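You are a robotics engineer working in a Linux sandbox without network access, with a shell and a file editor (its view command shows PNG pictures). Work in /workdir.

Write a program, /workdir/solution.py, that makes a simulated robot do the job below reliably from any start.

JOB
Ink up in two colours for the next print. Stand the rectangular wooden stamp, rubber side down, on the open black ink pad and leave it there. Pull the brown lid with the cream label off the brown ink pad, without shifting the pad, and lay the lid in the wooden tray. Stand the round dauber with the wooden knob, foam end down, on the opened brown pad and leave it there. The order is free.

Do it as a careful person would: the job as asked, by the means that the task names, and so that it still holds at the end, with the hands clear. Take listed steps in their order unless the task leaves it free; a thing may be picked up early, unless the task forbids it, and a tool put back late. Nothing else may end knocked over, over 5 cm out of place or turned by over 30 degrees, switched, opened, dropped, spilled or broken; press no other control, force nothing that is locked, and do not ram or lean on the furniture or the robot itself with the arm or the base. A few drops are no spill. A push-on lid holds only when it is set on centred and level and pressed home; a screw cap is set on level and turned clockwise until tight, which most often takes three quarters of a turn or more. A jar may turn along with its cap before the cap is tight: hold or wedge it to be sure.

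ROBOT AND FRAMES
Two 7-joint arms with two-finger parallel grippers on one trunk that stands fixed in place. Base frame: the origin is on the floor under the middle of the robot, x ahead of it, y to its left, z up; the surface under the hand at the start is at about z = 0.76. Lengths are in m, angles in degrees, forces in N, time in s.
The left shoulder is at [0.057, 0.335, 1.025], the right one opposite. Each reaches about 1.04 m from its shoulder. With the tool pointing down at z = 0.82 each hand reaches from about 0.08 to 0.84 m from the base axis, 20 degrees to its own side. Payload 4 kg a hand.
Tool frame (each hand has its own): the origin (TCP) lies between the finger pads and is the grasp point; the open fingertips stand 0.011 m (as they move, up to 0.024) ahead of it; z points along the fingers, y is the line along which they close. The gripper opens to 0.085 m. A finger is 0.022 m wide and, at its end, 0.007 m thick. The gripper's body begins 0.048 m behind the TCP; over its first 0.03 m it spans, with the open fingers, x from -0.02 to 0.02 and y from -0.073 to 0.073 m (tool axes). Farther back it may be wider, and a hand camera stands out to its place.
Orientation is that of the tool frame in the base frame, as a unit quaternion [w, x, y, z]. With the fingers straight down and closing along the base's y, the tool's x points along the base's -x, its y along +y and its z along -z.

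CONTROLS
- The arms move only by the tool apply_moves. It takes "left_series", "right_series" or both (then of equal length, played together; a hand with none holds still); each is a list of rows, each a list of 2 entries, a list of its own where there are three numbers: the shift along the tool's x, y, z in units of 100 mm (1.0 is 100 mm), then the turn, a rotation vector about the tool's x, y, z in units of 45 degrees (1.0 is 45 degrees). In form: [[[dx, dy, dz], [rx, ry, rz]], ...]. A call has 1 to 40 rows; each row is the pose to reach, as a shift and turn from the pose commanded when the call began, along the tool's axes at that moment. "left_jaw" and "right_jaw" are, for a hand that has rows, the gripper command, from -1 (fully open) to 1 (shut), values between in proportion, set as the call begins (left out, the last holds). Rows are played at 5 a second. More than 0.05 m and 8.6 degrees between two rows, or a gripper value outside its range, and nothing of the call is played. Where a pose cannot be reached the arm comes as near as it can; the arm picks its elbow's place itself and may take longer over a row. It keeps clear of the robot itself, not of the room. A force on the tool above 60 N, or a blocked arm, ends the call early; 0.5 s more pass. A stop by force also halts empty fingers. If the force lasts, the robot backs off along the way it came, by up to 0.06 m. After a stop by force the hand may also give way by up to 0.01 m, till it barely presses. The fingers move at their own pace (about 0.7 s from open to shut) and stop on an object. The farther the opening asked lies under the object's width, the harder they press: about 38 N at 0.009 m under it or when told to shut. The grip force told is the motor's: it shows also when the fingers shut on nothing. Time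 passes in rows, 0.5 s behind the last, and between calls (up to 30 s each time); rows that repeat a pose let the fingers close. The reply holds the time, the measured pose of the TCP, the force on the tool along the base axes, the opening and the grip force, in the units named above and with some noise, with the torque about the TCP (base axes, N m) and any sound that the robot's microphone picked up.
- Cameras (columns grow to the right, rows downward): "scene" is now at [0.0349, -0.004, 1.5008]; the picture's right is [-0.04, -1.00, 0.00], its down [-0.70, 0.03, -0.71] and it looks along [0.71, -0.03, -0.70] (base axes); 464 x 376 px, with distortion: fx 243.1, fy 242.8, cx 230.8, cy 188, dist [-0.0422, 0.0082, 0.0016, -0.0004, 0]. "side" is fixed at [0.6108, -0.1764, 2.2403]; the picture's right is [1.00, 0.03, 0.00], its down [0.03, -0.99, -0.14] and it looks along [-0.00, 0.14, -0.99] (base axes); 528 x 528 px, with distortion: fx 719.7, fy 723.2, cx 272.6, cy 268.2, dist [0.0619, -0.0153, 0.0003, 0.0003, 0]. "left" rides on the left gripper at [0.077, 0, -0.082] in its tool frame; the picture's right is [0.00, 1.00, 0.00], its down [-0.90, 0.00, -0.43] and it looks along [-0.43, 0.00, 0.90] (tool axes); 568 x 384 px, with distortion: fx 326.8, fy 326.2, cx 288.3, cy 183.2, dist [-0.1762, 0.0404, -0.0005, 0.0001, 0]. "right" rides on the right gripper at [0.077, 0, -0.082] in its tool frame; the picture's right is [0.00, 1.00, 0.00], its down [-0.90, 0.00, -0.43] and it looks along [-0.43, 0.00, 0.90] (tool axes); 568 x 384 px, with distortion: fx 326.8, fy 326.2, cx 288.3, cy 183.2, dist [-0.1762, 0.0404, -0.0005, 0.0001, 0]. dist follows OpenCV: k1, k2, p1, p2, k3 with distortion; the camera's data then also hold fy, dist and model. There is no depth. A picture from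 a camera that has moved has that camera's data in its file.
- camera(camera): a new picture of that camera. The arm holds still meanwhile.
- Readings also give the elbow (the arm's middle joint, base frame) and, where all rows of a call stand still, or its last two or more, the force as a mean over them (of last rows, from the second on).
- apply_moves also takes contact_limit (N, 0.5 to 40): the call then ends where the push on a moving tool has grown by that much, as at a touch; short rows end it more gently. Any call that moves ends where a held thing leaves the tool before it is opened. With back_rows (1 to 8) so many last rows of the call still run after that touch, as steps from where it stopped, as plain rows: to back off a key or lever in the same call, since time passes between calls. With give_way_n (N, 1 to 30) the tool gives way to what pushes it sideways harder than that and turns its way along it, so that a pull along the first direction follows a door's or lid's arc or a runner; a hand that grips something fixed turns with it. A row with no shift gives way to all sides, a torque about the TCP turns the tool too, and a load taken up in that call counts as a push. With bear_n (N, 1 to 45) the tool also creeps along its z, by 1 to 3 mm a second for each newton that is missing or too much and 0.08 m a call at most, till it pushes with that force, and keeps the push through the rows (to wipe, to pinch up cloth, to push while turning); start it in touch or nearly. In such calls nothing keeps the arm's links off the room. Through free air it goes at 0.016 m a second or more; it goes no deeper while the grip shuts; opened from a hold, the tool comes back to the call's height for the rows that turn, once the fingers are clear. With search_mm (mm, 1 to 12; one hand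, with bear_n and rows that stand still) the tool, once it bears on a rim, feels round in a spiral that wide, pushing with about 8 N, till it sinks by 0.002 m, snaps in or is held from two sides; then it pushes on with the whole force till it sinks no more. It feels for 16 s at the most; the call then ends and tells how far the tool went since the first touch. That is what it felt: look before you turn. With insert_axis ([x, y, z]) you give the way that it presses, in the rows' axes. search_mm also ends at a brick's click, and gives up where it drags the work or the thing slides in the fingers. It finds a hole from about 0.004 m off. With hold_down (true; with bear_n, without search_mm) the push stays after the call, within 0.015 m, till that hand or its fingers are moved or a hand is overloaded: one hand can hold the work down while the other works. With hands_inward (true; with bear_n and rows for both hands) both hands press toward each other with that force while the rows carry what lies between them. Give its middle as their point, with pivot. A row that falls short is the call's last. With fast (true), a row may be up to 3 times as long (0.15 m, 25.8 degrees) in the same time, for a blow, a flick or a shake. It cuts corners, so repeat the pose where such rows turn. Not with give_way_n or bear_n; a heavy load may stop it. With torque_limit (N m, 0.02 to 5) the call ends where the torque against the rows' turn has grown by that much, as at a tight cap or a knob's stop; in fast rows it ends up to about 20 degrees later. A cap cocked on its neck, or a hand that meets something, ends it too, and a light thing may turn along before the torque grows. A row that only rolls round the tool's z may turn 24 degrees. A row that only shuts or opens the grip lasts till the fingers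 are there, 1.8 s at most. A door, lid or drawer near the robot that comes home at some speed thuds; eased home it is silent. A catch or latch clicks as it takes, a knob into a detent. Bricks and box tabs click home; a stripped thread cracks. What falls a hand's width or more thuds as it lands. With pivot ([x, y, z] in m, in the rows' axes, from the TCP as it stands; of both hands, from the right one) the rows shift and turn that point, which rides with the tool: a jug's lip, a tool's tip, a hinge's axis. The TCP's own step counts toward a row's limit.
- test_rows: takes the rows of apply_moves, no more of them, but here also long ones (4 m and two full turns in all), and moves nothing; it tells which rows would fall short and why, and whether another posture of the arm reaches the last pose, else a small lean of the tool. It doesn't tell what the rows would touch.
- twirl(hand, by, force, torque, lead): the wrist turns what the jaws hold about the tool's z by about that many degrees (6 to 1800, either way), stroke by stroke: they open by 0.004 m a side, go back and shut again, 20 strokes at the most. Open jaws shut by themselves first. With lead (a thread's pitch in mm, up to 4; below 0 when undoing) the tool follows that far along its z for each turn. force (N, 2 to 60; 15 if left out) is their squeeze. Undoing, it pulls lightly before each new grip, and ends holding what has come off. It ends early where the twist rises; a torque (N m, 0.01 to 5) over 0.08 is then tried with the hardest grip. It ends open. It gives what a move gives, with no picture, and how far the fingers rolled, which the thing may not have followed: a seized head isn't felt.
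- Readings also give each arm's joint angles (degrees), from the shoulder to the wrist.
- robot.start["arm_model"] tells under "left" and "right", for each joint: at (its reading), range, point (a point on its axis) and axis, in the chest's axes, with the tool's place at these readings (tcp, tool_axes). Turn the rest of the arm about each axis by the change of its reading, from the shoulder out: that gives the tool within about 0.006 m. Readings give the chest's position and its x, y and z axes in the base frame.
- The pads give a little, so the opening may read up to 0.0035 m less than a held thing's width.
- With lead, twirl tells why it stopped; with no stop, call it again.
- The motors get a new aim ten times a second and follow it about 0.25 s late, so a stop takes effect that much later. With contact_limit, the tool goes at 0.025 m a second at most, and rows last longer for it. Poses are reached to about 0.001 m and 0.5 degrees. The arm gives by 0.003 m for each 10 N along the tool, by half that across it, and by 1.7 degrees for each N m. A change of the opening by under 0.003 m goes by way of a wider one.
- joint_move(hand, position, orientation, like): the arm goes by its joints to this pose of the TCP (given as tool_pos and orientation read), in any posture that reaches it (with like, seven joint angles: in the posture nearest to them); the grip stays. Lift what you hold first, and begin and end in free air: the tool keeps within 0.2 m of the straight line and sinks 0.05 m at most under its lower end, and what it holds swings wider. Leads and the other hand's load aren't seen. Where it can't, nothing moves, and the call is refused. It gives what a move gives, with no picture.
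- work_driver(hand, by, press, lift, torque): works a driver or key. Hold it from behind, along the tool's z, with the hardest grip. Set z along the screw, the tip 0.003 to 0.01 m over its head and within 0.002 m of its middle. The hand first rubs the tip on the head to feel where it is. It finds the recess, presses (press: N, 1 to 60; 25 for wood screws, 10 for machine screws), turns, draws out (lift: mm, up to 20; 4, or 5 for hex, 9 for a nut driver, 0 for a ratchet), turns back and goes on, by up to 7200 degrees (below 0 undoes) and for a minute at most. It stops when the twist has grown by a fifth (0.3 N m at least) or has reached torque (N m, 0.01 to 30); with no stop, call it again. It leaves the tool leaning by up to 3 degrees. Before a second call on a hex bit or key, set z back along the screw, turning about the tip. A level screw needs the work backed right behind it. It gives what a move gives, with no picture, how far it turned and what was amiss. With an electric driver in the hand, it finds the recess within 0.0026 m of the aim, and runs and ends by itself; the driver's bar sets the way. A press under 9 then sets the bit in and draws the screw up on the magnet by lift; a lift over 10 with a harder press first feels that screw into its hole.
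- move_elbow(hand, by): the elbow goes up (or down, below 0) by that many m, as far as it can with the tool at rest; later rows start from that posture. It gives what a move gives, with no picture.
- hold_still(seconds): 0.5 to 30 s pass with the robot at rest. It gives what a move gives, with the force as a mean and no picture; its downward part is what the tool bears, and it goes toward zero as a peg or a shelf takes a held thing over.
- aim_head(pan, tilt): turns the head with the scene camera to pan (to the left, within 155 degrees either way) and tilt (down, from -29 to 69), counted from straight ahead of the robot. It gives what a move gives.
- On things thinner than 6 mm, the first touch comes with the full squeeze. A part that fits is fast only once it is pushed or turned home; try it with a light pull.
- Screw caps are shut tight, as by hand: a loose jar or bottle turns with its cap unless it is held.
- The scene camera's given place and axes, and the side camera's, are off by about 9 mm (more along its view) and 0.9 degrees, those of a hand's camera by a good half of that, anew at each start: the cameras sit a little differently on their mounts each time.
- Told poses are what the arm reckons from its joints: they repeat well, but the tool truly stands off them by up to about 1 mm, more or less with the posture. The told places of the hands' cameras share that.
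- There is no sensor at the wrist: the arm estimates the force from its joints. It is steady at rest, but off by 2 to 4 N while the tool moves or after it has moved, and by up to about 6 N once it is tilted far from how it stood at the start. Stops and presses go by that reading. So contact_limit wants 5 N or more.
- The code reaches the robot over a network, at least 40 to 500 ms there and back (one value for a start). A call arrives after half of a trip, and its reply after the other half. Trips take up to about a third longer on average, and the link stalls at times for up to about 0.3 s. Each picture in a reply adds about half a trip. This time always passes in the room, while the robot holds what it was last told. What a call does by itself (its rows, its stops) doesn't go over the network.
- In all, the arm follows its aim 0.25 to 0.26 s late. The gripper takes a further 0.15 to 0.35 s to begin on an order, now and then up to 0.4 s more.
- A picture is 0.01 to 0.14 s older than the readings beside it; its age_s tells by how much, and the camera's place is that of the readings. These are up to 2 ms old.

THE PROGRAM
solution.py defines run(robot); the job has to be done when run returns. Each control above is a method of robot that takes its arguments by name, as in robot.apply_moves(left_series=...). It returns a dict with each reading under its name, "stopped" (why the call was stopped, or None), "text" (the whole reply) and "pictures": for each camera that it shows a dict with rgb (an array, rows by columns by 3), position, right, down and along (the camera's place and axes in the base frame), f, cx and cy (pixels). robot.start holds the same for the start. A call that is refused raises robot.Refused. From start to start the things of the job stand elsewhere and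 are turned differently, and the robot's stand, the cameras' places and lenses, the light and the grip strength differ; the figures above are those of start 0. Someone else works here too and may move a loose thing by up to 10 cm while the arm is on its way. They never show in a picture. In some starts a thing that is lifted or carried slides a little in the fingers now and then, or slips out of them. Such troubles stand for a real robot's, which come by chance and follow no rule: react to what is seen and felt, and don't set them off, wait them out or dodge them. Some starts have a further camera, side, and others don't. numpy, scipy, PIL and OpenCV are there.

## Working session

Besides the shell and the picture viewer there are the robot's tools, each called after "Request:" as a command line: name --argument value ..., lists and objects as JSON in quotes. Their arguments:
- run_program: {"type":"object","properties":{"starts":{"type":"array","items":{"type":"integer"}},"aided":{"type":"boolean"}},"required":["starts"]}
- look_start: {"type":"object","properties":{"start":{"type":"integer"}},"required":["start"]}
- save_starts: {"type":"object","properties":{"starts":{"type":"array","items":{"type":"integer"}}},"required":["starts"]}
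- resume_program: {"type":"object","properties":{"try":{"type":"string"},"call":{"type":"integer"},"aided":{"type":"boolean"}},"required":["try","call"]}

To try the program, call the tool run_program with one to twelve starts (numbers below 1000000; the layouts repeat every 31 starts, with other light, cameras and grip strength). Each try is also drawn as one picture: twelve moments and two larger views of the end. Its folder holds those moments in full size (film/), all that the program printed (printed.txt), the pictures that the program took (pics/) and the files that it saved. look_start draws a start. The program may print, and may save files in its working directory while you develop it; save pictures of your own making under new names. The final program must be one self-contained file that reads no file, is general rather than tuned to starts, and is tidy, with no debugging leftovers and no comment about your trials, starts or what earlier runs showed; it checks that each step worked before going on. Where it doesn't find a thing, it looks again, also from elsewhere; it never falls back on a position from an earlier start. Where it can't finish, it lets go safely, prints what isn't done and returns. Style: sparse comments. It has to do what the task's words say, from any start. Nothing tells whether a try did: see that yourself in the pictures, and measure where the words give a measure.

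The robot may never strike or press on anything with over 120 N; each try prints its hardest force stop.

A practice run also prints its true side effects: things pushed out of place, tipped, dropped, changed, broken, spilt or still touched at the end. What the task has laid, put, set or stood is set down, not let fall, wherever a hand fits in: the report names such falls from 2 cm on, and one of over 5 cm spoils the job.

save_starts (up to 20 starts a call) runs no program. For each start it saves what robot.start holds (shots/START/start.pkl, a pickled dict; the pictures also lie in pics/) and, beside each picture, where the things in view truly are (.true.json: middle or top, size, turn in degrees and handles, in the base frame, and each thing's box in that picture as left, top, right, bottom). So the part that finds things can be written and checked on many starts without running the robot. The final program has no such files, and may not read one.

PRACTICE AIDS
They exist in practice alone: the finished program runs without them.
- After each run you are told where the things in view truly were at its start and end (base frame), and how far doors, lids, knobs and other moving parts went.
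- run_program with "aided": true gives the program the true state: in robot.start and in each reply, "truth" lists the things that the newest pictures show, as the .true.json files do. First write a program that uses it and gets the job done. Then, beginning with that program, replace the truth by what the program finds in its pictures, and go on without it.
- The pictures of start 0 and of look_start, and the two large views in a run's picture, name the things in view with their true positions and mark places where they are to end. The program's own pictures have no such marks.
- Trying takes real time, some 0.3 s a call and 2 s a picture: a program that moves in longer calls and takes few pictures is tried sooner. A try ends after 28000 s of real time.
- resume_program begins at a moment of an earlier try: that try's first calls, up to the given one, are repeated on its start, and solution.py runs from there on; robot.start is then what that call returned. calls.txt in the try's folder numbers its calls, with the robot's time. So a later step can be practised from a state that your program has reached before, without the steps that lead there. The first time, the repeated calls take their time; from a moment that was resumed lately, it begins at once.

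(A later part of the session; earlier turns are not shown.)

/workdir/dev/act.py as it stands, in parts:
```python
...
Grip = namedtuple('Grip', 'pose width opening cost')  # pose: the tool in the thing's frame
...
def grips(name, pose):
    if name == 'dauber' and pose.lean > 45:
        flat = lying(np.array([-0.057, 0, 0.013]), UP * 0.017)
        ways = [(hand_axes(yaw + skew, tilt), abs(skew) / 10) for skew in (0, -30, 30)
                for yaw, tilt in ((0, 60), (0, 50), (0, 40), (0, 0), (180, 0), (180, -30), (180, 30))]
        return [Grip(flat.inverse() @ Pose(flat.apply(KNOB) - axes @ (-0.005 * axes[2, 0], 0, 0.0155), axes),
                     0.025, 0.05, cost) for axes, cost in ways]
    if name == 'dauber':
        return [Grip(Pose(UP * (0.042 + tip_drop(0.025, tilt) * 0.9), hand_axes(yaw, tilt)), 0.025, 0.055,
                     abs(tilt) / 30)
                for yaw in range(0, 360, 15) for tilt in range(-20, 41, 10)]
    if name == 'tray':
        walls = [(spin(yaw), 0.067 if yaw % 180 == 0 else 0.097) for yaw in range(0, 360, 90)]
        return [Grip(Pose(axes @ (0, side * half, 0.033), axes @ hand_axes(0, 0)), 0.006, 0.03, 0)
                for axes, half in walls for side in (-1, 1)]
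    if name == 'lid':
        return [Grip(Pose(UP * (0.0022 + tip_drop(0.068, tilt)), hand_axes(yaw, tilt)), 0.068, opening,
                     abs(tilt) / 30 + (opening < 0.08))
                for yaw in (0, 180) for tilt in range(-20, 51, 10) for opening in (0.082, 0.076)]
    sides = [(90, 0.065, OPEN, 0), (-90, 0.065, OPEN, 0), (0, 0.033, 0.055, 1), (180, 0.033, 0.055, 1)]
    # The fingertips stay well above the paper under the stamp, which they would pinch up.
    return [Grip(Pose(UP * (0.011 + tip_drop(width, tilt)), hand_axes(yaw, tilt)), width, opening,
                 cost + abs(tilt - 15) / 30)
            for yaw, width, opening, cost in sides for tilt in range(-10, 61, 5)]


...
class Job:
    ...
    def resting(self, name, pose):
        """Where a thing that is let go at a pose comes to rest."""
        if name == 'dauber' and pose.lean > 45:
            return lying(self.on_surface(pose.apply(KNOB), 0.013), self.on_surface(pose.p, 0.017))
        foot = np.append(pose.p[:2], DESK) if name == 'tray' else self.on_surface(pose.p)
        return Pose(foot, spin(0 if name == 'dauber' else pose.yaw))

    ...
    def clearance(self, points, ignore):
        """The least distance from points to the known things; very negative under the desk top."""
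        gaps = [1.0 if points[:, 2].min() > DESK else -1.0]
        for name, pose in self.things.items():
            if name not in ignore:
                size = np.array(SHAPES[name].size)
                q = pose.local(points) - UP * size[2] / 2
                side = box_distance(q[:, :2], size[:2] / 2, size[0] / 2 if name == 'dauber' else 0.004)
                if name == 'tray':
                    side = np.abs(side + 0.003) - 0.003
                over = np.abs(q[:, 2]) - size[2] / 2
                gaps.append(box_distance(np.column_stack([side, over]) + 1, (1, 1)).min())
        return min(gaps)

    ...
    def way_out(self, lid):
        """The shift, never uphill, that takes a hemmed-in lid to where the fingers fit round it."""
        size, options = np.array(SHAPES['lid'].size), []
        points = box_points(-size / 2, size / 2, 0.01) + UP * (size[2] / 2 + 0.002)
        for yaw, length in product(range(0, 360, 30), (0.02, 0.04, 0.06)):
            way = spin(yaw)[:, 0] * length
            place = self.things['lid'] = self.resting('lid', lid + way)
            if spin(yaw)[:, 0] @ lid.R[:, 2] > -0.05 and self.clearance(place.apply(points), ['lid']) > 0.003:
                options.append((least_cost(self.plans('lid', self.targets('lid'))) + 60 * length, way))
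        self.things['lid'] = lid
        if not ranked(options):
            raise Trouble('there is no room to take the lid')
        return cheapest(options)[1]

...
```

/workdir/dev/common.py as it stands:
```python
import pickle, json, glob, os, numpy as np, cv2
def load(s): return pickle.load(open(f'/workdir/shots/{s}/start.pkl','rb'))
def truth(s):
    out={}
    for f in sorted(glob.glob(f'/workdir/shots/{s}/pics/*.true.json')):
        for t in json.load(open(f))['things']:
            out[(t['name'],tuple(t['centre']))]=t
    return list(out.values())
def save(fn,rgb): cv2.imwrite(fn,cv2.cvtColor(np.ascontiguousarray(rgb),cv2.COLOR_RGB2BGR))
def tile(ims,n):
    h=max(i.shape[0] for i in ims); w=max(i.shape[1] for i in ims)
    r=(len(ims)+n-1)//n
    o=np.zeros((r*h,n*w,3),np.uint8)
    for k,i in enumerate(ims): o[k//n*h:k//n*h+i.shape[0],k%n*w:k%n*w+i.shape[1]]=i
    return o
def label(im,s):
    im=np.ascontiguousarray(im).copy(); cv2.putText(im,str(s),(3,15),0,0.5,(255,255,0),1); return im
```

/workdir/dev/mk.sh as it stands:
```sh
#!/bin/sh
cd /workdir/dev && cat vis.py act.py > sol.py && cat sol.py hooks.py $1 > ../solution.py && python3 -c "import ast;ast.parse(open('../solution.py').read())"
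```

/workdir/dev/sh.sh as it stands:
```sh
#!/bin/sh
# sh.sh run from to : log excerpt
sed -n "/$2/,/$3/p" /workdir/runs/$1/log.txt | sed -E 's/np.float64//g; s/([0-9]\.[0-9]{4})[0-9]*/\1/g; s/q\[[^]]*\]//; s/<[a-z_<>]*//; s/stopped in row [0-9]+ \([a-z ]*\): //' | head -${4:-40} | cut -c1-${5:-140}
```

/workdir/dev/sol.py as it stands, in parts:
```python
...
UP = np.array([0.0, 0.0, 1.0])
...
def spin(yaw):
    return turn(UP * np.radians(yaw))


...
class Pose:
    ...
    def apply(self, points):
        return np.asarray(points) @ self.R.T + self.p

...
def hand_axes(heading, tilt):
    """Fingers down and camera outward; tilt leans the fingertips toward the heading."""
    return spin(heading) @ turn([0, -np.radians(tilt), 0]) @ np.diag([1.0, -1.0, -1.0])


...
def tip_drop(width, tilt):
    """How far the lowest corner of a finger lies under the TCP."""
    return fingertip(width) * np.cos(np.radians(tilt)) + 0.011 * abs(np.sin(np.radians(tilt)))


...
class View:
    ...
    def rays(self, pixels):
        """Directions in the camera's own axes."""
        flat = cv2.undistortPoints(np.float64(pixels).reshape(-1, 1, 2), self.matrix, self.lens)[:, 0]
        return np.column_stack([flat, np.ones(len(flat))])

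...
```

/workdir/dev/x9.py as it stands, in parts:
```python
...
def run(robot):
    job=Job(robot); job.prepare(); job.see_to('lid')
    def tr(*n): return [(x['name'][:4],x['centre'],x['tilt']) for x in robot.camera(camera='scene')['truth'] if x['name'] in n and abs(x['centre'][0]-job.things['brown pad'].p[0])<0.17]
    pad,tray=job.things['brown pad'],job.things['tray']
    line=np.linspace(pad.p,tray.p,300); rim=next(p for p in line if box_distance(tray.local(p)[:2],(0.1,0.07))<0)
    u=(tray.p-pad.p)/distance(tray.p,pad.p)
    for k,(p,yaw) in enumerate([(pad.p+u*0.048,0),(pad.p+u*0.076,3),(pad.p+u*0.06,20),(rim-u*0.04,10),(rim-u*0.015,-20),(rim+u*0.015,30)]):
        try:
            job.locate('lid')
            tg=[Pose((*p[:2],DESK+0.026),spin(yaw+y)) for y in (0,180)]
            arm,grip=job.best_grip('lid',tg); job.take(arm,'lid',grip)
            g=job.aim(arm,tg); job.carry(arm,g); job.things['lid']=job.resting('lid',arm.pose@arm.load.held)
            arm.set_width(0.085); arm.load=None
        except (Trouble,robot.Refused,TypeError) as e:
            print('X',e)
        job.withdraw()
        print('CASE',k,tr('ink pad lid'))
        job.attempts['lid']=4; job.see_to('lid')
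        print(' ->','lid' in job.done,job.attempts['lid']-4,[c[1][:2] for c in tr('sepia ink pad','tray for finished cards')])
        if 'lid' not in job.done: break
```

Request:
run_program --starts '[2,9,20]' --aided true

```text
start 2: the program ran to its end; ended at 582 s after 349 calls; force stops 0; side effects: none; picture: runs/029_start2/film.png
truly, at the start (base frame, m): wooden stamp middle [0.816, 0.133, 0.776], turned -90.0 degrees; black ink pad middle [0.872, -0.062, 0.771], turned -97.0 degrees; sepia ink pad middle [0.59, -0.05, 0.768], turned 0.0 degrees; tray for finished cards middle [0.517, 0.241, 0.772], turned -128.0 degrees; ink dauber middle [0.715, -0.396, 0.795], turned 92.0 degrees; ink pad lid middle [0.59, -0.05, 0.775], turned 0.0 degrees; pink ledger card middle [0.816, 0.133, 0.763], turned -82.0 degrees; square acrylic block middle [0.752, -0.072, 0.77], turned -77.0 degrees; long lettering stamp middle [0.752, -0.072, 0.764], turned 103.0 degrees; scrap paper sheet middle [0.856, 0.172, 0.763], its own corners [[0.722, 0.319, 0.763], [0.765, -0.004, 0.763], [0.989, 0.026, 0.763], [0.946, 0.349, 0.763]], 100% lying open; ink pad lid middle [0.814, -0.178, 0.766], turned -4.0 degrees
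truly, at the end (base frame, m): wooden stamp middle [0.816, 0.133, 0.776], turned -90.0 degrees; black ink pad middle [0.872, -0.062, 0.771], turned -97.0 degrees; sepia ink pad middle [0.59, -0.049, 0.768], turned 0.0 degrees; tray for finished cards middle [0.517, 0.241, 0.772], turned -127.0 degrees; ink dauber middle [0.715, -0.396, 0.795], turned 92.0 degrees; ink pad lid middle [0.538, 0.115, 0.779], turned 26.0 degrees; pink ledger card middle [0.816, 0.133, 0.763], turned -82.0 degrees; square acrylic block middle [0.752, -0.072, 0.77], turned -77.0 degrees; long lettering stamp middle [0.752, -0.072, 0.764], turned 103.0 degrees; white tag middle [0.74, -0.51, 0.76], turned -96.0 degrees; scrap paper sheet middle [0.856, 0.172, 0.763], its own corners [[0.722, 0.319, 0.763], [0.765, -0.004, 0.763], [0.989, 0.026, 0.763], [0.946, 0.349, 0.763]], 100% lying open; heat tool cord middle [0.662, -0.696, 0.765]; kraft backing card middle [0.735, -0.65, 0.76], turned -86.0 degrees; heat tool switch middle [0.86, -0.521, 0.82], slid to 0.0 (shut 0.0, open 0.012)
truly, parts that move: heat tool switch slides from 0 (shut) to 12 (open) mm: 0 at the start, 0 to 0 on the way, 0 at the end
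CASE 0 []
 -> True 1 [[0.59, -0.049], [0.517, 0.241]]
CASE 1 []
  drag [0.02, 0.035, 0.0]
 -> True 2 [[0.59, -0.049], [0.517, 0.241]]
CASE 2 []
 -> True 1 [[0.59, -0.049], [0.517, 0.241]]
CASE 3 [('ink ', [0.538, 0.114, 0.779], 22)]
  drag [0.035, -0.02, 0.0]
  drag [0.035, -0.02, 0.0]
  drag [0.035, -0.02, 0.0]
  drag [0.035, -0.02, 0.0]
 -> False 4 [[0.59, -0.049], [0.517, 0.241]]

start 9: the program ran to its end; ended at 461 s after 317 calls; force stops 0; side effects: none; picture: runs/029_start9/film.png
truly, at the start (base frame, m): wooden stamp middle [0.765, 0.183, 0.776], turned -90.0 degrees; black ink pad middle [0.809, -0.009, 0.771], turned -74.0 degrees; sepia ink pad middle [0.54, 0.0, 0.768], turned 0.0 degrees; tray for finished cards middle [0.491, 0.328, 0.772], turned -12.0 degrees; ink dauber middle [0.65, -0.172, 0.795], turned 64.0 degrees; ink pad lid middle [0.54, 0.0, 0.775], turned 0.0 degrees; square acrylic block middle [0.702, -0.021, 0.77], turned -77.0 degrees; ink pad lid middle [0.764, -0.128, 0.766], turned -4.0 degrees; long lettering stamp middle [0.702, -0.021, 0.764], turned 103.0 degrees; white tag middle [0.69, -0.46, 0.76], turned -96.0 degrees; long acrylic block middle [0.87, -0.25, 0.765], turned -6.0 degrees
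truly, at the end (base frame, m): wooden stamp middle [0.765, 0.183, 0.776], turned -90.0 degrees; black ink pad middle [0.809, -0.009, 0.771], turned -74.0 degrees; sepia ink pad middle [0.54, 0.004, 0.768], turned 1.0 degrees; tray for finished cards middle [0.492, 0.329, 0.772], turned -12.0 degrees; ink dauber middle [0.65, -0.172, 0.795], turned 64.0 degrees; ink pad lid middle [0.507, 0.209, 0.766], turned -5.0 degrees; white tag middle [0.69, -0.46, 0.76], turned -96.0 degrees; pink ledger card middle [0.765, 0.183, 0.763], turned -82.0 degrees; heat tool cord middle [0.612, -0.646, 0.765]; square acrylic block middle [0.702, -0.021, 0.77], turned -77.0 degrees; long lettering stamp middle [0.702, -0.021, 0.764], turned 103.0 degrees; scrap paper sheet middle [0.805, 0.223, 0.763], its own corners [[0.672, 0.369, 0.763], [0.715, 0.046, 0.763], [0.939, 0.076, 0.763], [0.896, 0.399, 0.763]], 100% lying open; kraft backing card middle [0.685, -0.6, 0.76], turned -86.0 degrees; heat tool middle [0.81, -0.458, 0.788], turned -90.0 degrees
CASE 0 [('ink ', [0.536, 0.05, 0.775], 15)]
 -> True 1 [[0.54, 0.004], [0.491, 0.328]]
CASE 1 [('ink ', [0.532, 0.076, 0.766], 0)]
  drag [0.0, 0.02, 0.0]
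 -> True 2 [[0.54, 0.004], [0.491, 0.328]]
CASE 2 [('ink ', [0.517, 0.059, 0.775], 15)]
 -> True 1 [[0.54, 0.004], [0.491, 0.328]]
CASE 3 [('ink ', [0.507, 0.209, 0.766], 0)]
lid: the fingers met something
lid: the fingers met something
lid: the fingers met something
lid: the fingers met something
 -> False 4 [[0.54, 0.004], [0.492, 0.329]]

start 20: the program ran to its end; ended at 283 s after 185 calls; force stops 0; side effects: sepia pad was pushed out of place; picture: runs/029_start20/film.png
truly, at the start (base frame, m): wooden stamp middle [0.765, 0.183, 0.776], turned -90.0 degrees; black ink pad middle [0.809, -0.009, 0.771], turned -74.0 degrees; sepia ink pad middle [0.54, 0.0, 0.768], turned 0.0 degrees; tray for finished cards middle [0.526, 0.186, 0.772], turned 30.0 degrees; ink dauber middle [0.675, -0.362, 0.795], turned -100.0 degrees; ink pad lid middle [0.54, 0.0, 0.775], turned 0.0 degrees; square acrylic block middle [0.702, -0.021, 0.77], turned -77.0 degrees; white tag middle [0.69, -0.46, 0.76], turned -96.0 degrees; long lettering stamp middle [0.702, -0.021, 0.764], turned 103.0 degrees; pink ledger card middle [0.765, 0.183, 0.763], turned -82.0 degrees; scrap paper sheet middle [0.805, 0.223, 0.763], its own corners [[0.672, 0.369, 0.763], [0.715, 0.046, 0.763], [0.939, 0.076, 0.763], [0.896, 0.399, 0.763]], 100% lying open; ink pad lid middle [0.764, -0.128, 0.766], turned -4.0 degrees; heat tool switch middle [0.81, -0.471, 0.82], slid to 0.0 (shut 0.0, open 0.012); heat tool middle [0.81, -0.458, 0.788], turned -90.0 degrees; kraft backing card middle [0.685, -0.6, 0.76], turned -86.0 degrees; heat tool cord middle [0.612, -0.646, 0.765]
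truly, at the end (base frame, m): wooden stamp middle [0.765, 0.183, 0.776], turned -90.0 degrees; black ink pad middle [0.809, -0.009, 0.771], turned -74.0 degrees; sepia ink pad middle [0.547, -0.059, 0.768], turned -1.0 degrees; tray for finished cards middle [0.526, 0.186, 0.772], turned 30.0 degrees; ink dauber middle [0.675, -0.362, 0.795], turned -100.0 degrees; ink pad lid middle [0.541, 0.058, 0.766], turned 11.0 degrees; square acrylic block middle [0.702, -0.021, 0.77], turned -77.0 degrees; long lettering stamp middle [0.702, -0.021, 0.764], turned 103.0 degrees; pink ledger card middle [0.765, 0.183, 0.763], turned -82.0 degrees; white tag middle [0.69, -0.46, 0.76], turned -96.0 degrees; scrap paper sheet middle [0.805, 0.223, 0.763], its own corners [[0.672, 0.369, 0.763], [0.715, 0.046, 0.763], [0.939, 0.076, 0.763], [0.896, 0.399, 0.763]], 100% lying open; ink pad lid middle [0.764, -0.128, 0.766], turned -4.0 degrees; heat tool cord middle [0.612, -0.646, 0.765]; kraft backing card middle [0.685, -0.6, 0.76], turned -86.0 degrees; heat tool switch middle [0.81, -0.471, 0.82], slid to 0.0 (shut 0.0, open 0.012); heat tool middle [0.81, -0.458, 0.788], turned -90.0 degrees
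truly, parts that move: heat tool switch slides from 0 (shut) to 12 (open) mm: 0 at the start, 0 to 0 on the way, 0 at the end
CASE 0 []
 -> True 1 [[0.547, -0.059], [0.526, 0.186]]
CASE 1 [('ink ', [0.541, 0.058, 0.766], 0)]
lid: there is no room to take the lid
lid: there is no room to take the lid
lid: there is no room to take the lid
lid: there is no room to take the lid
 -> False 4 [[0.547, -0.059], [0.526, 0.186]]
```

```bash
cd /workdir/dev; ./sh.sh 029_start20 "^PRINT CASE 0" "^PRINT CASE 1" 24 150; echo; ./sh.sh 029_start2 "^PRINT CASE 3" "^PRINT  ->" 16 150; echo; ./sh.sh 029_start9 "^PRINT CASE 3" "fingers met" 12 150
```

```text
PRINT CASE 0 []
  travel l t188 [0.4883, 0.0771, 0.8734] y-31 t25 F[1.1, 1.5, 1.4] w0.0851 g0.0   
SPOT 28 lid True [0.5452, 0.0064, 0.7683] y-1.4 l12.0 [0.0, 0.0, 0.86, 1.0] look_close
  travel l t190 [0.4973, 0.0401, 0.8754] y-34 t25 F[0.7, 0.3, 0.1] w0.0851 g0.1   
SPOT 29 lid True [0.5456, 0.0059, 0.7669] y-1.1 l10.5 [0.93, 1.0] look_close
PLACED lid False [-0.0724, -0.1662, 0.0069] y-31.0 l10.5
  travel l t193 [0.4602, 0.2068, 0.9652] y-18 t25 F[-0.1, -0.3, 1.0] w0.0851 g0.1   
SPOT 30 tray True [0.525, 0.1849, 0.76] y30.0 l0.0 [0.96] look_close
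  travel l t195 [0.5479, 0.0201, 0.8405] y-1 t10 F[-1.2, 1.7, 1.4] w0.0821 g0.0   
SPOT 31 lid True [0.5459, 0.0058, 0.7658] y-0.8 l11.2 [0.62, 0.94] confirm
  reach_round l t197 [0.5455, 0.0175, 0.8197] y-1 t11 F[-0.9, 1.8, 3.3] w0.0821 g0.1   
  lower l t199 [0.5464, 0.0084, 0.7838] y-1 t11 F[-0.1, 1.1, 2.3] w0.0821 g0.1   
  set_width l t201 [0.5474, 0.0087, 0.7856] y-1 t11 F[1.2, 1.1, 5.2] w0.0688 g37.6   
LOAD 32 lid True [-0.0017, -0.0015, 0.0211] [0.5459, 0.006, 0.7646] y-1.2 l11.8 [0.93]
GRIP lid left [0.0, 0.0, 0.019] y0.0 l180.0 [0.068, 0.082, 0.0]
  carry l t203 [0.5466, 0.0088, 0.8257] y-1 t11 F[0.7, -0.3, 0.6] w0.0688 g37.4   
  carry l t205 [0.5289, 0.1745, 0.821] y-59 t1 F[0.3, -0.4, 1.0] w0.0688 g37.9   
LOAD 33 lid True [-0.0016, -0.0011, 0.0207] [0.5293, 0.1764, 0.8003] y-59.4 l0.4 [1.0]
SPOT 33 tray True [0.525, 0.1849, 0.76] y30.0 l0.0 [0.79, 0.47, 0.39, 0.09, 0.23, 0.0] target_is_there
  carry l t207 [0.5288, 0.1743, 0.8207] y-59 t1 F[0.2, -0.3, 1.1] w0.0688 g37.9   
  carry l t208 [0.524, 0.1836, 0.8191] y-60 t1 F[-0.2, 0.2, 1.2] w0.0688 g37.5   
LOAD 34 lid True [-0.0019, -0.0011, 0.0205] [0.5244, 0.1857, 0.7986] y-60.2 l0.2 [1.0]
  carry l t209 [0.524, 0.1834, 0.8202] y-60 t1 F[-0.3, 0.4, 1.0] w0.0688 g37.6   
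  carry l t210 [0.5248, 0.1833, 0.819] y-60 t1 F[-0.3, 0.8, 0.4] w0.0688 g38.0   

PRINT CASE 3 [('ink ', [0.538, 0.114, 0.779], 22)]
  travel l t485 [0.4941, 0.1381, 0.8762] y-24 t25 F[0.6, -1.0, 0.2] w0.0852 g0.0   
SPOT 70 lid True [0.5369, 0.1169, 0.7724] y26.3 l21.2 [0.61, 1.0, 0.5, 1.0] look_close
SPOT 70 tray True [0.5162, 0.2412, 0.76] y52.7 l0.0 [0.66, 0.66, 0.51, 0.5, 0.47] is_placed
PLACED lid False [-0.0863, -0.0917, 0.0124] y-26.5 l21.2
  travel l t489 [0.5397, 0.1133, 0.828] y-25 t0 F[0.8, 0.0, -0.2] w0.0 g16.1   
  lower l t491 [0.5396, 0.1134, 0.8133] y-25 t0 F[2.0, 0.5, 2.4] w0.0 g15.9  the force on the tool changed by as much as was asked; the commanded pose
  drag_lid l t495 [0.5742, 0.0936, 0.7997] y-24 t0 F[-0.9, 0.6, 4.5] w0.0 g16.5   
  drag_lid l t496 [0.574, 0.0937, 0.8283] y-24 t0 F[0.9, 0.4, 0.1] w0.0 g16.2   
PRINT   drag [0.035, -0.02, 0.0]
  set_width l t498 [0.574, 0.0937, 0.8284] y-24 t0 F[0.9, 0.9, 0.1] w0.012 g0.2   
  withdraw l t501 [0.5741, 0.0939, 0.9302] y-24 t0 F[1.1, -0.1, -0.1] w0.012 g0.0   
  travel l t505 [0.4811, 0.4201, 1.0206] y-0 t20 F[-0.2, -0.2, 0.4] w0.0852 g0.1   
  travel l t508 [0.5197, 0.12, 0.8755] y-25 t25 F[-0.3, -0.4, -1.3] w0.0852 g0.0   
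SPOT 71 lid True [0.5371, 0.117, 0.7727] y26.3 l20.9 [0.0, 0.0, 0.67, 1.0] look_close
  travel l t510 [0.4864, 0.139, 0.8753] y-25 t25 F[-0.9, -0.1, -0.2] w0.0852 g0.0   

PRINT CASE 3 [('ink ', [0.507, 0.209, 0.766], 0)]
  travel l t393 [0.4512, 0.2306, 0.8755] y-15 t25 F[-0.5, 1.5, -1.1] w0.0851 g0.0   
SPOT 59 lid True [0.5062, 0.21, 0.7606] y-5.2 l0.0 [1.0, 1.0] look_close
PLACED lid False [0.042, -0.1125, 0.0006] y6.9 l0.0
  travel l t395 [0.4208, 0.3298, 0.9658] y-1 t26 F[-1.2, 2.6, -1.4] w0.0851 g0.1   
SPOT 60 tray True [0.4904, 0.3282, 0.76] y-12.1 l0.0 [0.94] look_close
  travel l t398 [0.5051, 0.2104, 0.8335] y-5 t0 F[-1.9, -1.2, 0.2] w0.0821 g0.0   
SPOT 61 lid True [0.5062, 0.21, 0.7606] y-5.2 l0.0 [0.7, 0.7, 0.65, 0.76, 0.0, 0.0, 0.0, 0.0, 0.0, 0.0, 0.0, 0.0] confirm
  reach_round l t400 [0.5061, 0.2096, 0.8153] y-5 t0 F[-1.7, -0.9, 1.6] w0.0821 g0.1   
  lower l t402 [0.5065, 0.2095, 0.7964] y-5 t0 F[-1.1, -0.4, 0.9] w0.0825 g0.2  the force on the tool changed by as much as was asked; the commanded p
PRINT lid: the fingers met something
```

```bash
cd /workdir/dev; python3 rp.py 3 0.7 029_start20:27,28,32 029_start2:70 029_start9:59,61; ./sh.sh 029_start20 "^GRIP lid left .0.0, 0.0, 0.019" "^PRINT CASE 0" 9 150; grep -n "GRIP lid\|CASE" ../runs/029_start20/log.txt | cut -c1-90
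```

```text
GRIP lid left [0.0, 0.0, 0.019] y0.0 l180.0 [0.068, 0.082, 0.0]
  carry l t203 [0.5466, 0.0088, 0.8257] y-1 t11 F[0.7, -0.3, 0.6] w0.0688 g37.4   
  carry l t205 [0.5289, 0.1745, 0.821] y-59 t1 F[0.3, -0.4, 1.0] w0.0688 g37.9   
LOAD 33 lid True [-0.0016, -0.0011, 0.0207] [0.5293, 0.1764, 0.8003] y-59.4 l0.4 [1.0]
SPOT 33 tray True [0.525, 0.1849, 0.76] y30.0 l0.0 [0.79, 0.47, 0.39, 0.09, 0.23, 0.0] target_is_there
  carry l t207 [0.5288, 0.1743, 0.8207] y-59 t1 F[0.2, -0.3, 1.1] w0.0688 g37.9   
  carry l t208 [0.524, 0.1836, 0.8191] y-60 t1 F[-0.2, 0.2, 1.2] w0.0688 g37.5   
LOAD 34 lid True [-0.0019, -0.0011, 0.0205] [0.5244, 0.1857, 0.7986] y-60.2 l0.2 [1.0]
  carry l t209 [0.524, 0.1834, 0.8202] y-60 t1 F[-0.3, 0.4, 1.0] w0.0688 g37.6   
70:GRIP lid left [0.009, 0.0, 0.0195] y0.0 l180.0 [0.068, 0.079, 0.145]
111:GRIP lid left [0.0, 0.0, 0.0207] y0.0 l170.0 [0.068, 0.082, 0.333]
118:PRINT CASE 0 []
132:GRIP lid left [0.0, 0.0, 0.019] y0.0 l180.0 [0.068, 0.082, 0.0]
163:GRIP lid left [0.0, 0.0, 0.019] y0.0 l180.0 [0.068, 0.082, 0.0]
170:PRINT CASE 1 [('ink ', [0.541, 0.058, 0.766], 0)]
```

View /workdir/dev/sheet.png

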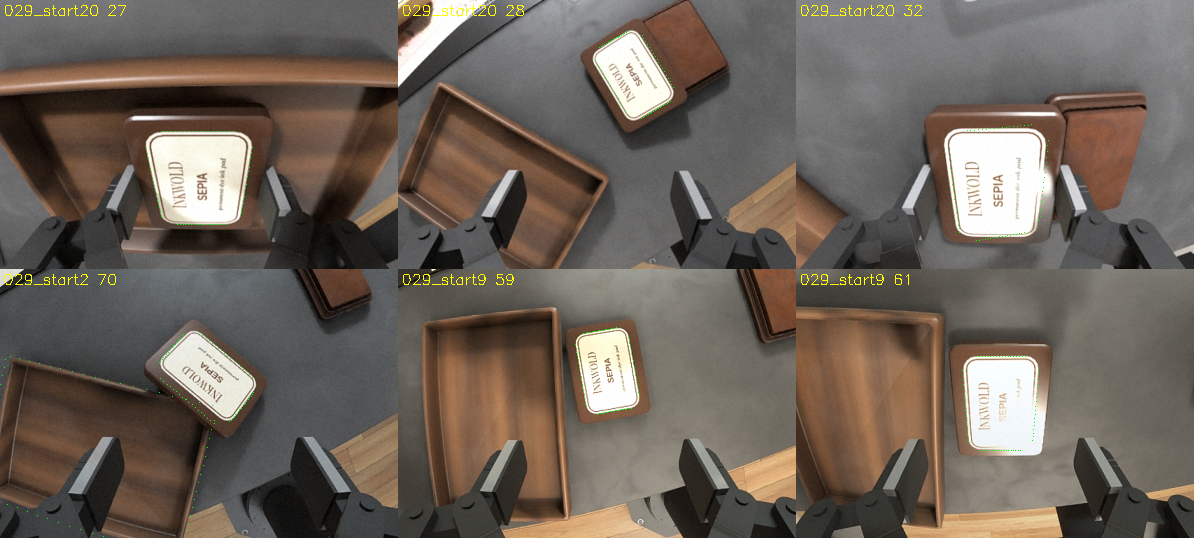

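```bash
cd /workdir/dev; sed -n 111,118p ../runs/029_start20/log.txt | sed -E 's/np.float64//g; s/q\[[^]]*\]//' | cut -c1-170; grep -E "^SPOT.*(brown pad)|^CAL|^TOUCH" ../runs/029_start20/log.txt | cut -c1-140; sed -n 70,84p ../runs/029_start20/log.txt | sed -E 's/np.float64//g; s/q\[[^]]*\]//; s/<[a-z_<>]*//' | cut -c1-130;  python3 rp.py 4 0.6 029_start20:19,20,21,22,23,24,25,26
```

```text
GRIP lid left [0.0, 0.0, 0.0207] y0.0 l170.0 [0.068, 0.082, 0.333]
  carry<run<<module> l t174 [0.5249, 0.1834, 0.8214] y-61 t10 F[1.1, -1.2, -1.7] w0.0688 g37.4   
  carry<run<<module> l t177 [0.539, 0.0466, 0.8202] y0 t10 F[-1.2, 1.5, -0.6] w0.0688 g37.3   
  set_width<run<<module> l t179 [0.5388, 0.0469, 0.8205] y0 t10 F[-1.5, 1.4, -0.5] w0.0851 g0.1   
  set_width<withdraw<run l t180 [0.5388, 0.0469, 0.8206] y0 t10 F[-1.6, 1.5, -0.6] w0.0851 g0.0   
  withdraw<run<<module> l t182 [0.5387, 0.0463, 0.9304] y0 t10 F[-0.6, 1.3, -1.3] w0.0851 g0.1   
  travel<park<withdraw l t185 [0.4782, 0.42, 1.0215] y0 t20 F[-1.3, 1.0, 1.3] w0.0851 g0.2   
PRINT CASE 0 []
CAL left True [1.3, -2.0, -9.0, -0.8, -8.7, 9.5] [0.5393, 0.0001, 0.768] y-0.1 l0.0
CAL right True [2.7, -0.2, 10.1, -12.2, -8.7, -3.8] [0.54, 0.0002, 0.768] y0.1 l0.0
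TOUCH lid -0.6
TOUCH lid -0.7
GRIP lid left [0.009, 0.0, 0.0195] y0.0 l180.0 [0.068, 0.079, 0.145]
  press_down r t122 [0.5164, 0.0023, 0.7773] y-0 t61 F[-6.1, -2.9, 26.8] w0.0688 g16.7   
  pull_lid l t123 [0.5503, 0.0021, 0.7875] y-0 t0 F[4.4, -0.4, -1.9] w0.0692 g37.5   
  pull_lid l t124 [0.55, 0.0025, 0.7877] y-0 t0 F[5.5, -2.0, -6.2] w0.0692 g37.1   
  pull_lid l t125 [0.5487, 0.0025, 0.7905] y-0 t0 F[4.2, -1.6, -7.8] w0.0692 g37.1   ['heard: pop']
  pull_lid l t126 [0.5483, 0.0026, 0.7932] y-0 t0 F[3.1, -0.8, -8.8] w0.0692 g37.1   
  pull_lid l t127 [0.5477, 0.0028, 0.7965] y-0 t0 F[2.1, -1.3, -10.2] w0.0692 g36.7   
  pull_lid r t128 [0.5168, 0.0026, 0.776] y0 t60 F[2.0, 0.9, 1.9] w0.0789 g0.0   
  set_width r t130 [0.5167, 0.0026, 0.776] y0 t60 F[1.8, 1.0, 2.0] w0.0789 g0.1   
  pull_lid l t131 [0.5499, 0.0018, 0.8176] y-0 t0 F[1.3, -0.9, -0.6] w0.0692 g37.4   
  pull_lid r t133 [0.4667, 0.0018, 0.9246] y-0 t60 F[0.2, 0.3, -0.3] w0.0789 g0.1   
  carry l t134 [0.55, 0.0021, 0.82] y0 t0 F[0.6, -0.9, -1.6] w0.0692 g37.2   
  carry l t137 [0.5339, 0.1669, 0.8206] y-60 t1 F[-1.2, 0.4, -0.4] w0.0692 g37.2   
LOAD 22 lid True [-0.0097, -0.0012, 0.021] [0.5304, 0.1761, 0.7997] y-60.1 l0.1 [1.0]
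SPOT 22 tray True [0.525, 0.1848, 0.76] y30.1 l0.0 [0.77, 0.21, 0.45, 0.15, 0.4, 0.0] target_is_there
```

View /workdir/dev/sheet.png

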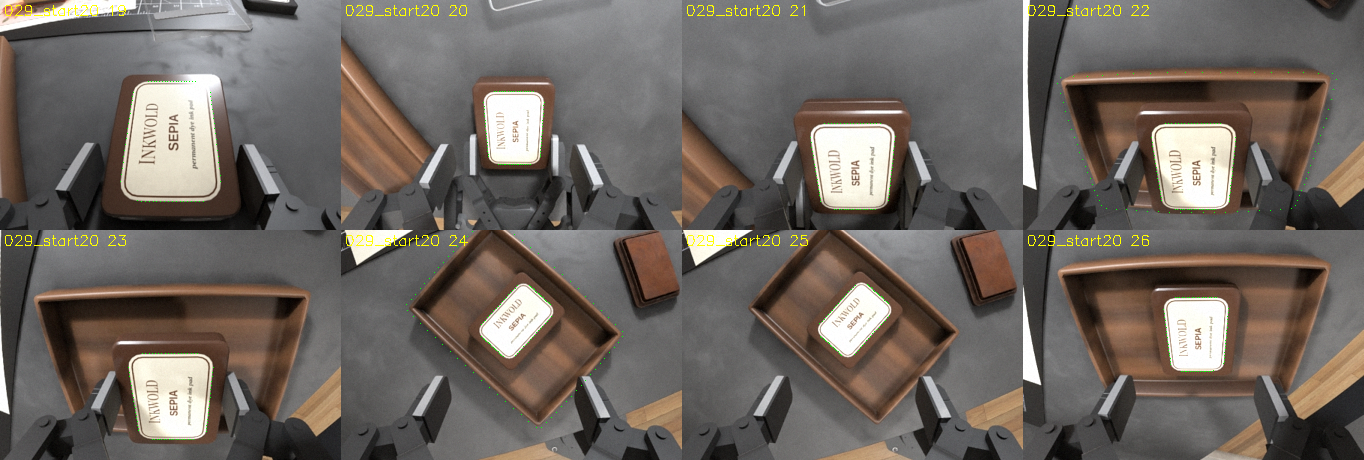

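```bash
cd /workdir/dev; python3 - <<'P'
s=open('act.py').read()
s=s.replace('''        return [Grip(Pose(UP * (0.0022 + tip_drop(0.068, tilt)), hand_axes(yaw, tilt)), 0.068, opening,
                     abs(tilt) / 30 + (opening < 0.08))
                for yaw in (0, 180) for tilt in range(-20, 51, 10) for opening in (0.082, 0.076)]''','''        return [Grip(Pose(UP * (height + tip_drop(0.068, tilt)), hand_axes(yaw, tilt)), 0.068, opening,
                     abs(tilt) / 30 + (opening < 0.08) + 2 * (height > 0.003))
                for yaw, tilt, opening, height in product((0, 180), range(-20, 51, 10), (0.082, 0.076), (0.0022, 0.006))]''')
s=s.replace('''                    side = np.abs(side + 0.003) - 0.003
''','''                    wall = np.abs(side + 0.003) - 0.003
                    side = np.minimum(wall, 4 * wall)  # A point in the thin wall is never deep in it.
''')
s=s.replace('''        for yaw, length in product(range(0, 360, 30), (0.02, 0.04, 0.06)):
            way = spin(yaw)[:, 0] * length
            place = self.things['lid'] = self.resting('lid', lid + way)
            if spin(yaw)[:, 0] @ lid.R[:, 2] > -0.05 and self.clearance(place.apply(points), ['lid']) > 0.003:
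                options''','''        for yaw, length in product(range(0, 360, 30), (0.02, 0.04, 0.06, 0.09)):
            way = spin(yaw)[:, 0] * length
            place = self.things['lid'] = self.resting('lid', lid + way)
            swept = np.concatenate([place.apply(points), place.apply(points) - way / 3])
            if way @ lid.R[:, 2] > -0.05 * length and self.clearance(swept, ['lid']) > 0.0025:
                options''')
open('act.py','w').write(s)
t=open('x9.py').read()
t=t.replace("[(pad.p+u*0.048,0),(pad.p+u*0.076,3),(pad.p+u*0.06,20),(rim-u*0.04,10),(rim-u*0.015,-20),(rim+u*0.015,30)]","[(rim-u*0.04,10),(rim-u*0.02,-20),(rim-u*0.005,5),(rim+u*0.02,30),(pad.p+u*0.076,3),(pad.p+u*0.048,0)]")
open('x9.py','w').write(t)
P
./mk.sh x9.py; awk 'length>120{print FILENAME": "FNR": "length}' sol.py
```

```text
sol.py: 684: 121
```

Request:
run_program --starts '[2,9,20,4]' --aided true

```text
start 2: the program ran to its end; ended at 576 s after 400 calls; force stops 0; side effects: none; picture: runs/030_start2/film.png
truly, at the start (base frame, m): wooden stamp middle [0.816, 0.133, 0.776], turned -90.0 degrees; black ink pad middle [0.872, -0.062, 0.771], turned -97.0 degrees; sepia ink pad middle [0.59, -0.05, 0.768], turned 0.0 degrees; tray for finished cards middle [0.517, 0.241, 0.772], turned -128.0 degrees; ink dauber middle [0.715, -0.396, 0.795], turned 92.0 degrees; ink pad lid middle [0.59, -0.05, 0.775], turned 0.0 degrees; pink ledger card middle [0.816, 0.133, 0.763], turned -82.0 degrees; square acrylic block middle [0.752, -0.072, 0.77], turned -77.0 degrees; long lettering stamp middle [0.752, -0.072, 0.764], turned 103.0 degrees; scrap paper sheet middle [0.856, 0.172, 0.763], its own corners [[0.722, 0.319, 0.763], [0.765, -0.004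, 0.763], [0.989, 0.026, 0.763], [0.946, 0.349, 0.763]], 100% lying open; ink pad lid middle [0.814, -0.178, 0.766], turned -4.0 degrees
truly, at the end (base frame, m): wooden stamp middle [0.816, 0.133, 0.776], turned -90.0 degrees; black ink pad middle [0.872, -0.062, 0.771], turned -97.0 degrees; sepia ink pad middle [0.59, -0.05, 0.768], turned 0.0 degrees; tray for finished cards middle [0.517, 0.241, 0.772], turned -127.0 degrees; ink dauber middle [0.715, -0.396, 0.795], turned 92.0 degrees; ink pad lid middle [0.517, 0.24, 0.771], turned -37.0 degrees; white tag middle [0.74, -0.51, 0.76], turned -96.0 degrees; pink ledger card middle [0.816, 0.133, 0.763], turned -82.0 degrees; heat tool cord middle [0.662, -0.696, 0.765]; scrap paper sheet middle [0.856, 0.172, 0.763], its own corners [[0.722, 0.319, 0.763], [0.765, -0.004, 0.763], [0.989, 0.026, 0.763], [0.946, 0.349, 0.763]], 100% lying open; kraft backing card middle [0.735, -0.65, 0.76], turned -86.0 degrees; heat tool switch middle [0.86, -0.521, 0.82], slid to 0.0 (shut 0.0, open 0.012); square acrylic block middle [0.752, -0.072, 0.77], turned -77.0 degrees; long lettering stamp middle [0.752, -0.072, 0.764], turned 103.0 degrees
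truly, parts that move: heat tool switch slides from 0 (shut) to 12 (open) mm: 0 at the start, 0 to 0 on the way, 0 at the end
CASE 0 [('ink ', [0.536, 0.116, 0.779], 22)]
 -> True 1 [[0.59, -0.05], [0.517, 0.241]]
CASE 1 [('ink ', [0.549, 0.127, 0.783], 17)]
 -> True 1 [[0.59, -0.05], [0.517, 0.241]]
CASE 2 [('ink ', [0.538, 0.143, 0.785], 22)]
 -> True 1 [[0.59, -0.05], [0.517, 0.241]]
CASE 3 [('ink ', [0.53, 0.185, 0.785], 18)]
 -> True 1 [[0.59, -0.05], [0.517, 0.241]]
CASE 4 []
  drag [0.02, 0.035, 0.0]
lid: the lid slipped out of the fingers
 -> True 2 [[0.59, -0.05], [0.517, 0.241]]
CASE 5 []
 -> True 1 [[0.59, -0.05], [0.517, 0.241]]

start 9: the program ran to its end; ended at 226 s after 153 calls; force stops 0; side effects: none; picture: runs/030_start9/film.png
truly, at the start (base frame, m): wooden stamp middle [0.765, 0.183, 0.776], turned -90.0 degrees; black ink pad middle [0.809, -0.009, 0.771], turned -74.0 degrees; sepia ink pad middle [0.54, 0.0, 0.768], turned 0.0 degrees; tray for finished cards middle [0.491, 0.328, 0.772], turned -12.0 degrees; ink dauber middle [0.65, -0.172, 0.795], turned 64.0 degrees; ink pad lid middle [0.54, 0.0, 0.775], turned 0.0 degrees; square acrylic block middle [0.702, -0.021, 0.77], turned -77.0 degrees; ink pad lid middle [0.764, -0.128, 0.766], turned -4.0 degrees; long lettering stamp middle [0.702, -0.021, 0.764], turned 103.0 degrees; white tag middle [0.69, -0.46, 0.76], turned -96.0 degrees; long acrylic block middle [0.87, -0.25, 0.765], turned -6.0 degrees
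truly, at the end (base frame, m): wooden stamp middle [0.765, 0.183, 0.776], turned -90.0 degrees; black ink pad middle [0.809, -0.009, 0.771], turned -74.0 degrees; sepia ink pad middle [0.541, 0.003, 0.768], turned -1.0 degrees; tray for finished cards middle [0.495, 0.35, 0.772], turned -11.0 degrees; ink dauber middle [0.65, -0.172, 0.795], turned 64.0 degrees; ink pad lid middle [0.501, 0.377, 0.771], turned -8.0 degrees; white tag middle [0.69, -0.46, 0.76], turned -96.0 degrees; heat tool cord middle [0.612, -0.646, 0.765]; kraft backing card middle [0.685, -0.6, 0.76], turned -86.0 degrees; pink ledger card middle [0.765, 0.183, 0.763], turned -82.0 degrees; heat tool middle [0.81, -0.458, 0.788], turned -90.0 degrees; scrap paper sheet middle [0.805, 0.223, 0.763], its own corners [[0.672, 0.369, 0.763], [0.715, 0.046, 0.763], [0.939, 0.076, 0.763], [0.896, 0.399, 0.763]], 100% lying open
lid: the lid slipped out of the fingers
X cannot unpack non-iterable NoneType object
CASE 0 [('ink ', [0.501, 0.377, 0.771], 0)]
 -> True 0 [[0.541, 0.003], [0.495, 0.35]]
X cannot unpack non-iterable NoneType object
CASE 1 [('ink ', [0.501, 0.377, 0.771], 0)]
 -> True 0 [[0.541, 0.003], [0.495, 0.35]]
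X cannot unpack non-iterable NoneType object
CASE 2 [('ink ', [0.501, 0.377, 0.771], 0)]
 -> True 0 [[0.541, 0.003], [0.495, 0.35]]
X cannot unpack non-iterable NoneType object
CASE 3 [('ink ', [0.501, 0.377, 0.771], 0)]
 -> True 0 [[0.541, 0.003], [0.495, 0.35]]
X cannot unpack non-iterable NoneType object
CASE 4 [('ink ', [0.501, 0.377, 0.771], 0)]
 -> True 0 [[0.541, 0.003], [0.495, 0.35]]
X cannot unpack non-iterable NoneType object
CASE 5 [('ink ', [0.501, 0.377, 0.771], 0)]
 -> True 0 [[0.541, 0.003], [0.495, 0.35]]

start 20: the program ran to its end; ended at 218 s after 131 calls; force stops 0; side effects: none; picture: runs/030_start20/film.png
truly, at the start (base frame, m): wooden stamp middle [0.765, 0.183, 0.776], turned -90.0 degrees; black ink pad middle [0.809, -0.009, 0.771], turned -74.0 degrees; sepia ink pad middle [0.54, 0.0, 0.768], turned 0.0 degrees; tray for finished cards middle [0.526, 0.186, 0.772], turned 30.0 degrees; ink dauber middle [0.675, -0.362, 0.795], turned -100.0 degrees; ink pad lid middle [0.54, 0.0, 0.775], turned 0.0 degrees; square acrylic block middle [0.702, -0.021, 0.77], turned -77.0 degrees; white tag middle [0.69, -0.46, 0.76], turned -96.0 degrees; long lettering stamp middle [0.702, -0.021, 0.764], turned 103.0 degrees; pink ledger card middle [0.765, 0.183, 0.763], turned -82.0 degrees; scrap paper sheet middle [0.805, 0.223, 0.763], its own corners [[0.672, 0.369, 0.763], [0.715, 0.046, 0.763], [0.939, 0.076, 0.763], [0.896, 0.399, 0.763]], 100% lying open; ink pad lid middle [0.764, -0.128, 0.766], turned -4.0 degrees; heat tool switch middle [0.81, -0.471, 0.82], slid to 0.0 (shut 0.0, open 0.012); heat tool middle [0.81, -0.458, 0.788], turned -90.0 degrees; kraft backing card middle [0.685, -0.6, 0.76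], turned -86.0 degrees; heat tool cord middle [0.612, -0.646, 0.765]
truly, at the end (base frame, m): wooden stamp middle [0.765, 0.183, 0.776], turned -90.0 degrees; black ink pad middle [0.809, -0.009, 0.771], turned -74.0 degrees; sepia ink pad middle [0.539, 0.001, 0.768], turned 0.0 degrees; tray for finished cards middle [0.526, 0.186, 0.772], turned 30.0 degrees; ink dauber middle [0.675, -0.362, 0.795], turned -100.0 degrees; ink pad lid middle [0.553, 0.065, 0.776], turned 23.0 degrees; square acrylic block middle [0.702, -0.021, 0.77], turned -77.0 degrees; long lettering stamp middle [0.702, -0.021, 0.764], turned 103.0 degrees; pink ledger card middle [0.765, 0.183, 0.763], turned -82.0 degrees; white tag middle [0.69, -0.46, 0.76], turned -96.0 degrees; scrap paper sheet middle [0.805, 0.223, 0.763], its own corners [[0.672, 0.369, 0.763], [0.715, 0.046, 0.763], [0.939, 0.076, 0.763], [0.896, 0.399, 0.763]], 100% lying open; ink pad lid middle [0.764, -0.128, 0.766], turned -4.0 degrees; heat tool cord middle [0.612, -0.646, 0.765]; kraft backing card middle [0.685, -0.6, 0.76], turned -86.0 degrees; heat tool switch middle [0.81, -0.471, 0.82], slid to 0.0 (shut 0.0, open 0.012); heat tool middle [0.81, -0.458, 0.788], turned -90.0 degrees
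truly, parts that move: heat tool switch slides from 0 (shut) to 12 (open) mm: 0 at the start, 0 to 0 on the way, 0 at the end
CASE 0 [('ink ', [0.553, 0.065, 0.776], 12)]
lid: there is no room to take the lid
lid: there is no room to take the lid
lid: there is no room to take the lid
lid: there is no room to take the lid
 -> False 4 [[0.539, 0.001], [0.526, 0.186]]

start 4: the program ran to its end; ended at 524 s after 391 calls; force stops 0; side effects: none; picture: runs/030_start4/film.png
truly, at the start (base frame, m): wooden stamp middle [0.765, 0.183, 0.776], turned -90.0 degrees; black ink pad middle [0.809, -0.009, 0.771], turned -74.0 degrees; sepia ink pad middle [0.54, 0.0, 0.768], turned 0.0 degrees; tray for finished cards middle [0.495, 0.215, 0.772], turned -25.0 degrees; ink dauber middle [0.473, -0.197, 0.795], turned 10.0 degrees; ink pad lid middle [0.54, 0.0, 0.775], turned 0.0 degrees; pink ledger card middle [0.766, 0.183, 0.763], turned -82.0 degrees; square acrylic block middle [0.702, -0.022, 0.77], turned -77.0 degrees; long lettering stamp middle [0.702, -0.022, 0.764], turned 103.0 degrees; scrap paper sheet middle [0.806, 0.222, 0.763], its own corners [[0.672, 0.369, 0.763], [0.715, 0.046, 0.763], [0.939, 0.076, 0.763], [0.896, 0.399, 0.763]], 100% lying open; ink pad lid middle [0.764, -0.128, 0.766], turned -4.0 degrees; white tag middle [0.69, -0.46, 0.76], turned -96.0 degrees
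truly, at the end (base frame, m): wooden stamp middle [0.765, 0.183, 0.776], turned -90.0 degrees; black ink pad middle [0.809, -0.009, 0.771], turned -74.0 degrees; sepia ink pad middle [0.54, 0.002, 0.768], turned 0.0 degrees; tray for finished cards middle [0.495, 0.215, 0.772], turned -25.0 degrees; ink dauber middle [0.473, -0.197, 0.795], turned 10.0 degrees; ink pad lid middle [0.494, 0.213, 0.771], turned -25.0 degrees; white tag middle [0.69, -0.46, 0.76], turned -96.0 degrees; pink ledger card middle [0.766, 0.183, 0.763], turned -82.0 degrees; heat tool cord middle [0.612, -0.646, 0.765]; kraft backing card middle [0.685, -0.6, 0.76], turned -86.0 degrees; square acrylic block middle [0.702, -0.022, 0.77], turned -77.0 degrees; long lettering stamp middle [0.702, -0.022, 0.764], turned 103.0 degrees; scrap paper sheet middle [0.806, 0.222, 0.763], its own corners [[0.672, 0.369, 0.763], [0.715, 0.046, 0.763], [0.939, 0.076, 0.763], [0.896, 0.399, 0.763]], 100% lying open; heat tool switch middle [0.81, -0.471, 0.82], slid to 0.0 (shut 0.0, open 0.012); heat tool middle [0.81, -0.458, 0.788], turned -90.0 degrees
truly, parts that move: heat tool switch slides from 0 (shut) to 12 (open) mm: 0 at the start, 0 to 0 on the way, 0 at the end
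CASE 0 [('ink ', [0.534, 0.095, 0.779], 22)]
 -> True 1 [[0.54, 0.002], [0.495, 0.215]]
CASE 1 [('ink ', [0.514, 0.105, 0.779], 22)]
 -> True 1 [[0.54, 0.002], [0.495, 0.215]]
CASE 2 [('ink ', [0.541, 0.105, 0.779], 22)]
 -> True 1 [[0.54, 0.002], [0.495, 0.215]]
CASE 3 [('ink ', [0.512, 0.157, 0.786], 16)]
 -> True 1 [[0.54, 0.002], [0.495, 0.215]]
CASE 4 [('ink ', [0.518, 0.072, 0.766], 0)]
  drag [-0.06, 0.0, 0.0]
 -> True 2 [[0.54, 0.001], [0.495, 0.215]]
CASE 5 [('ink ', [0.535, 0.049, 0.775], 15)]
 -> True 1 [[0.54, 0.002], [0.495, 0.215]]
```

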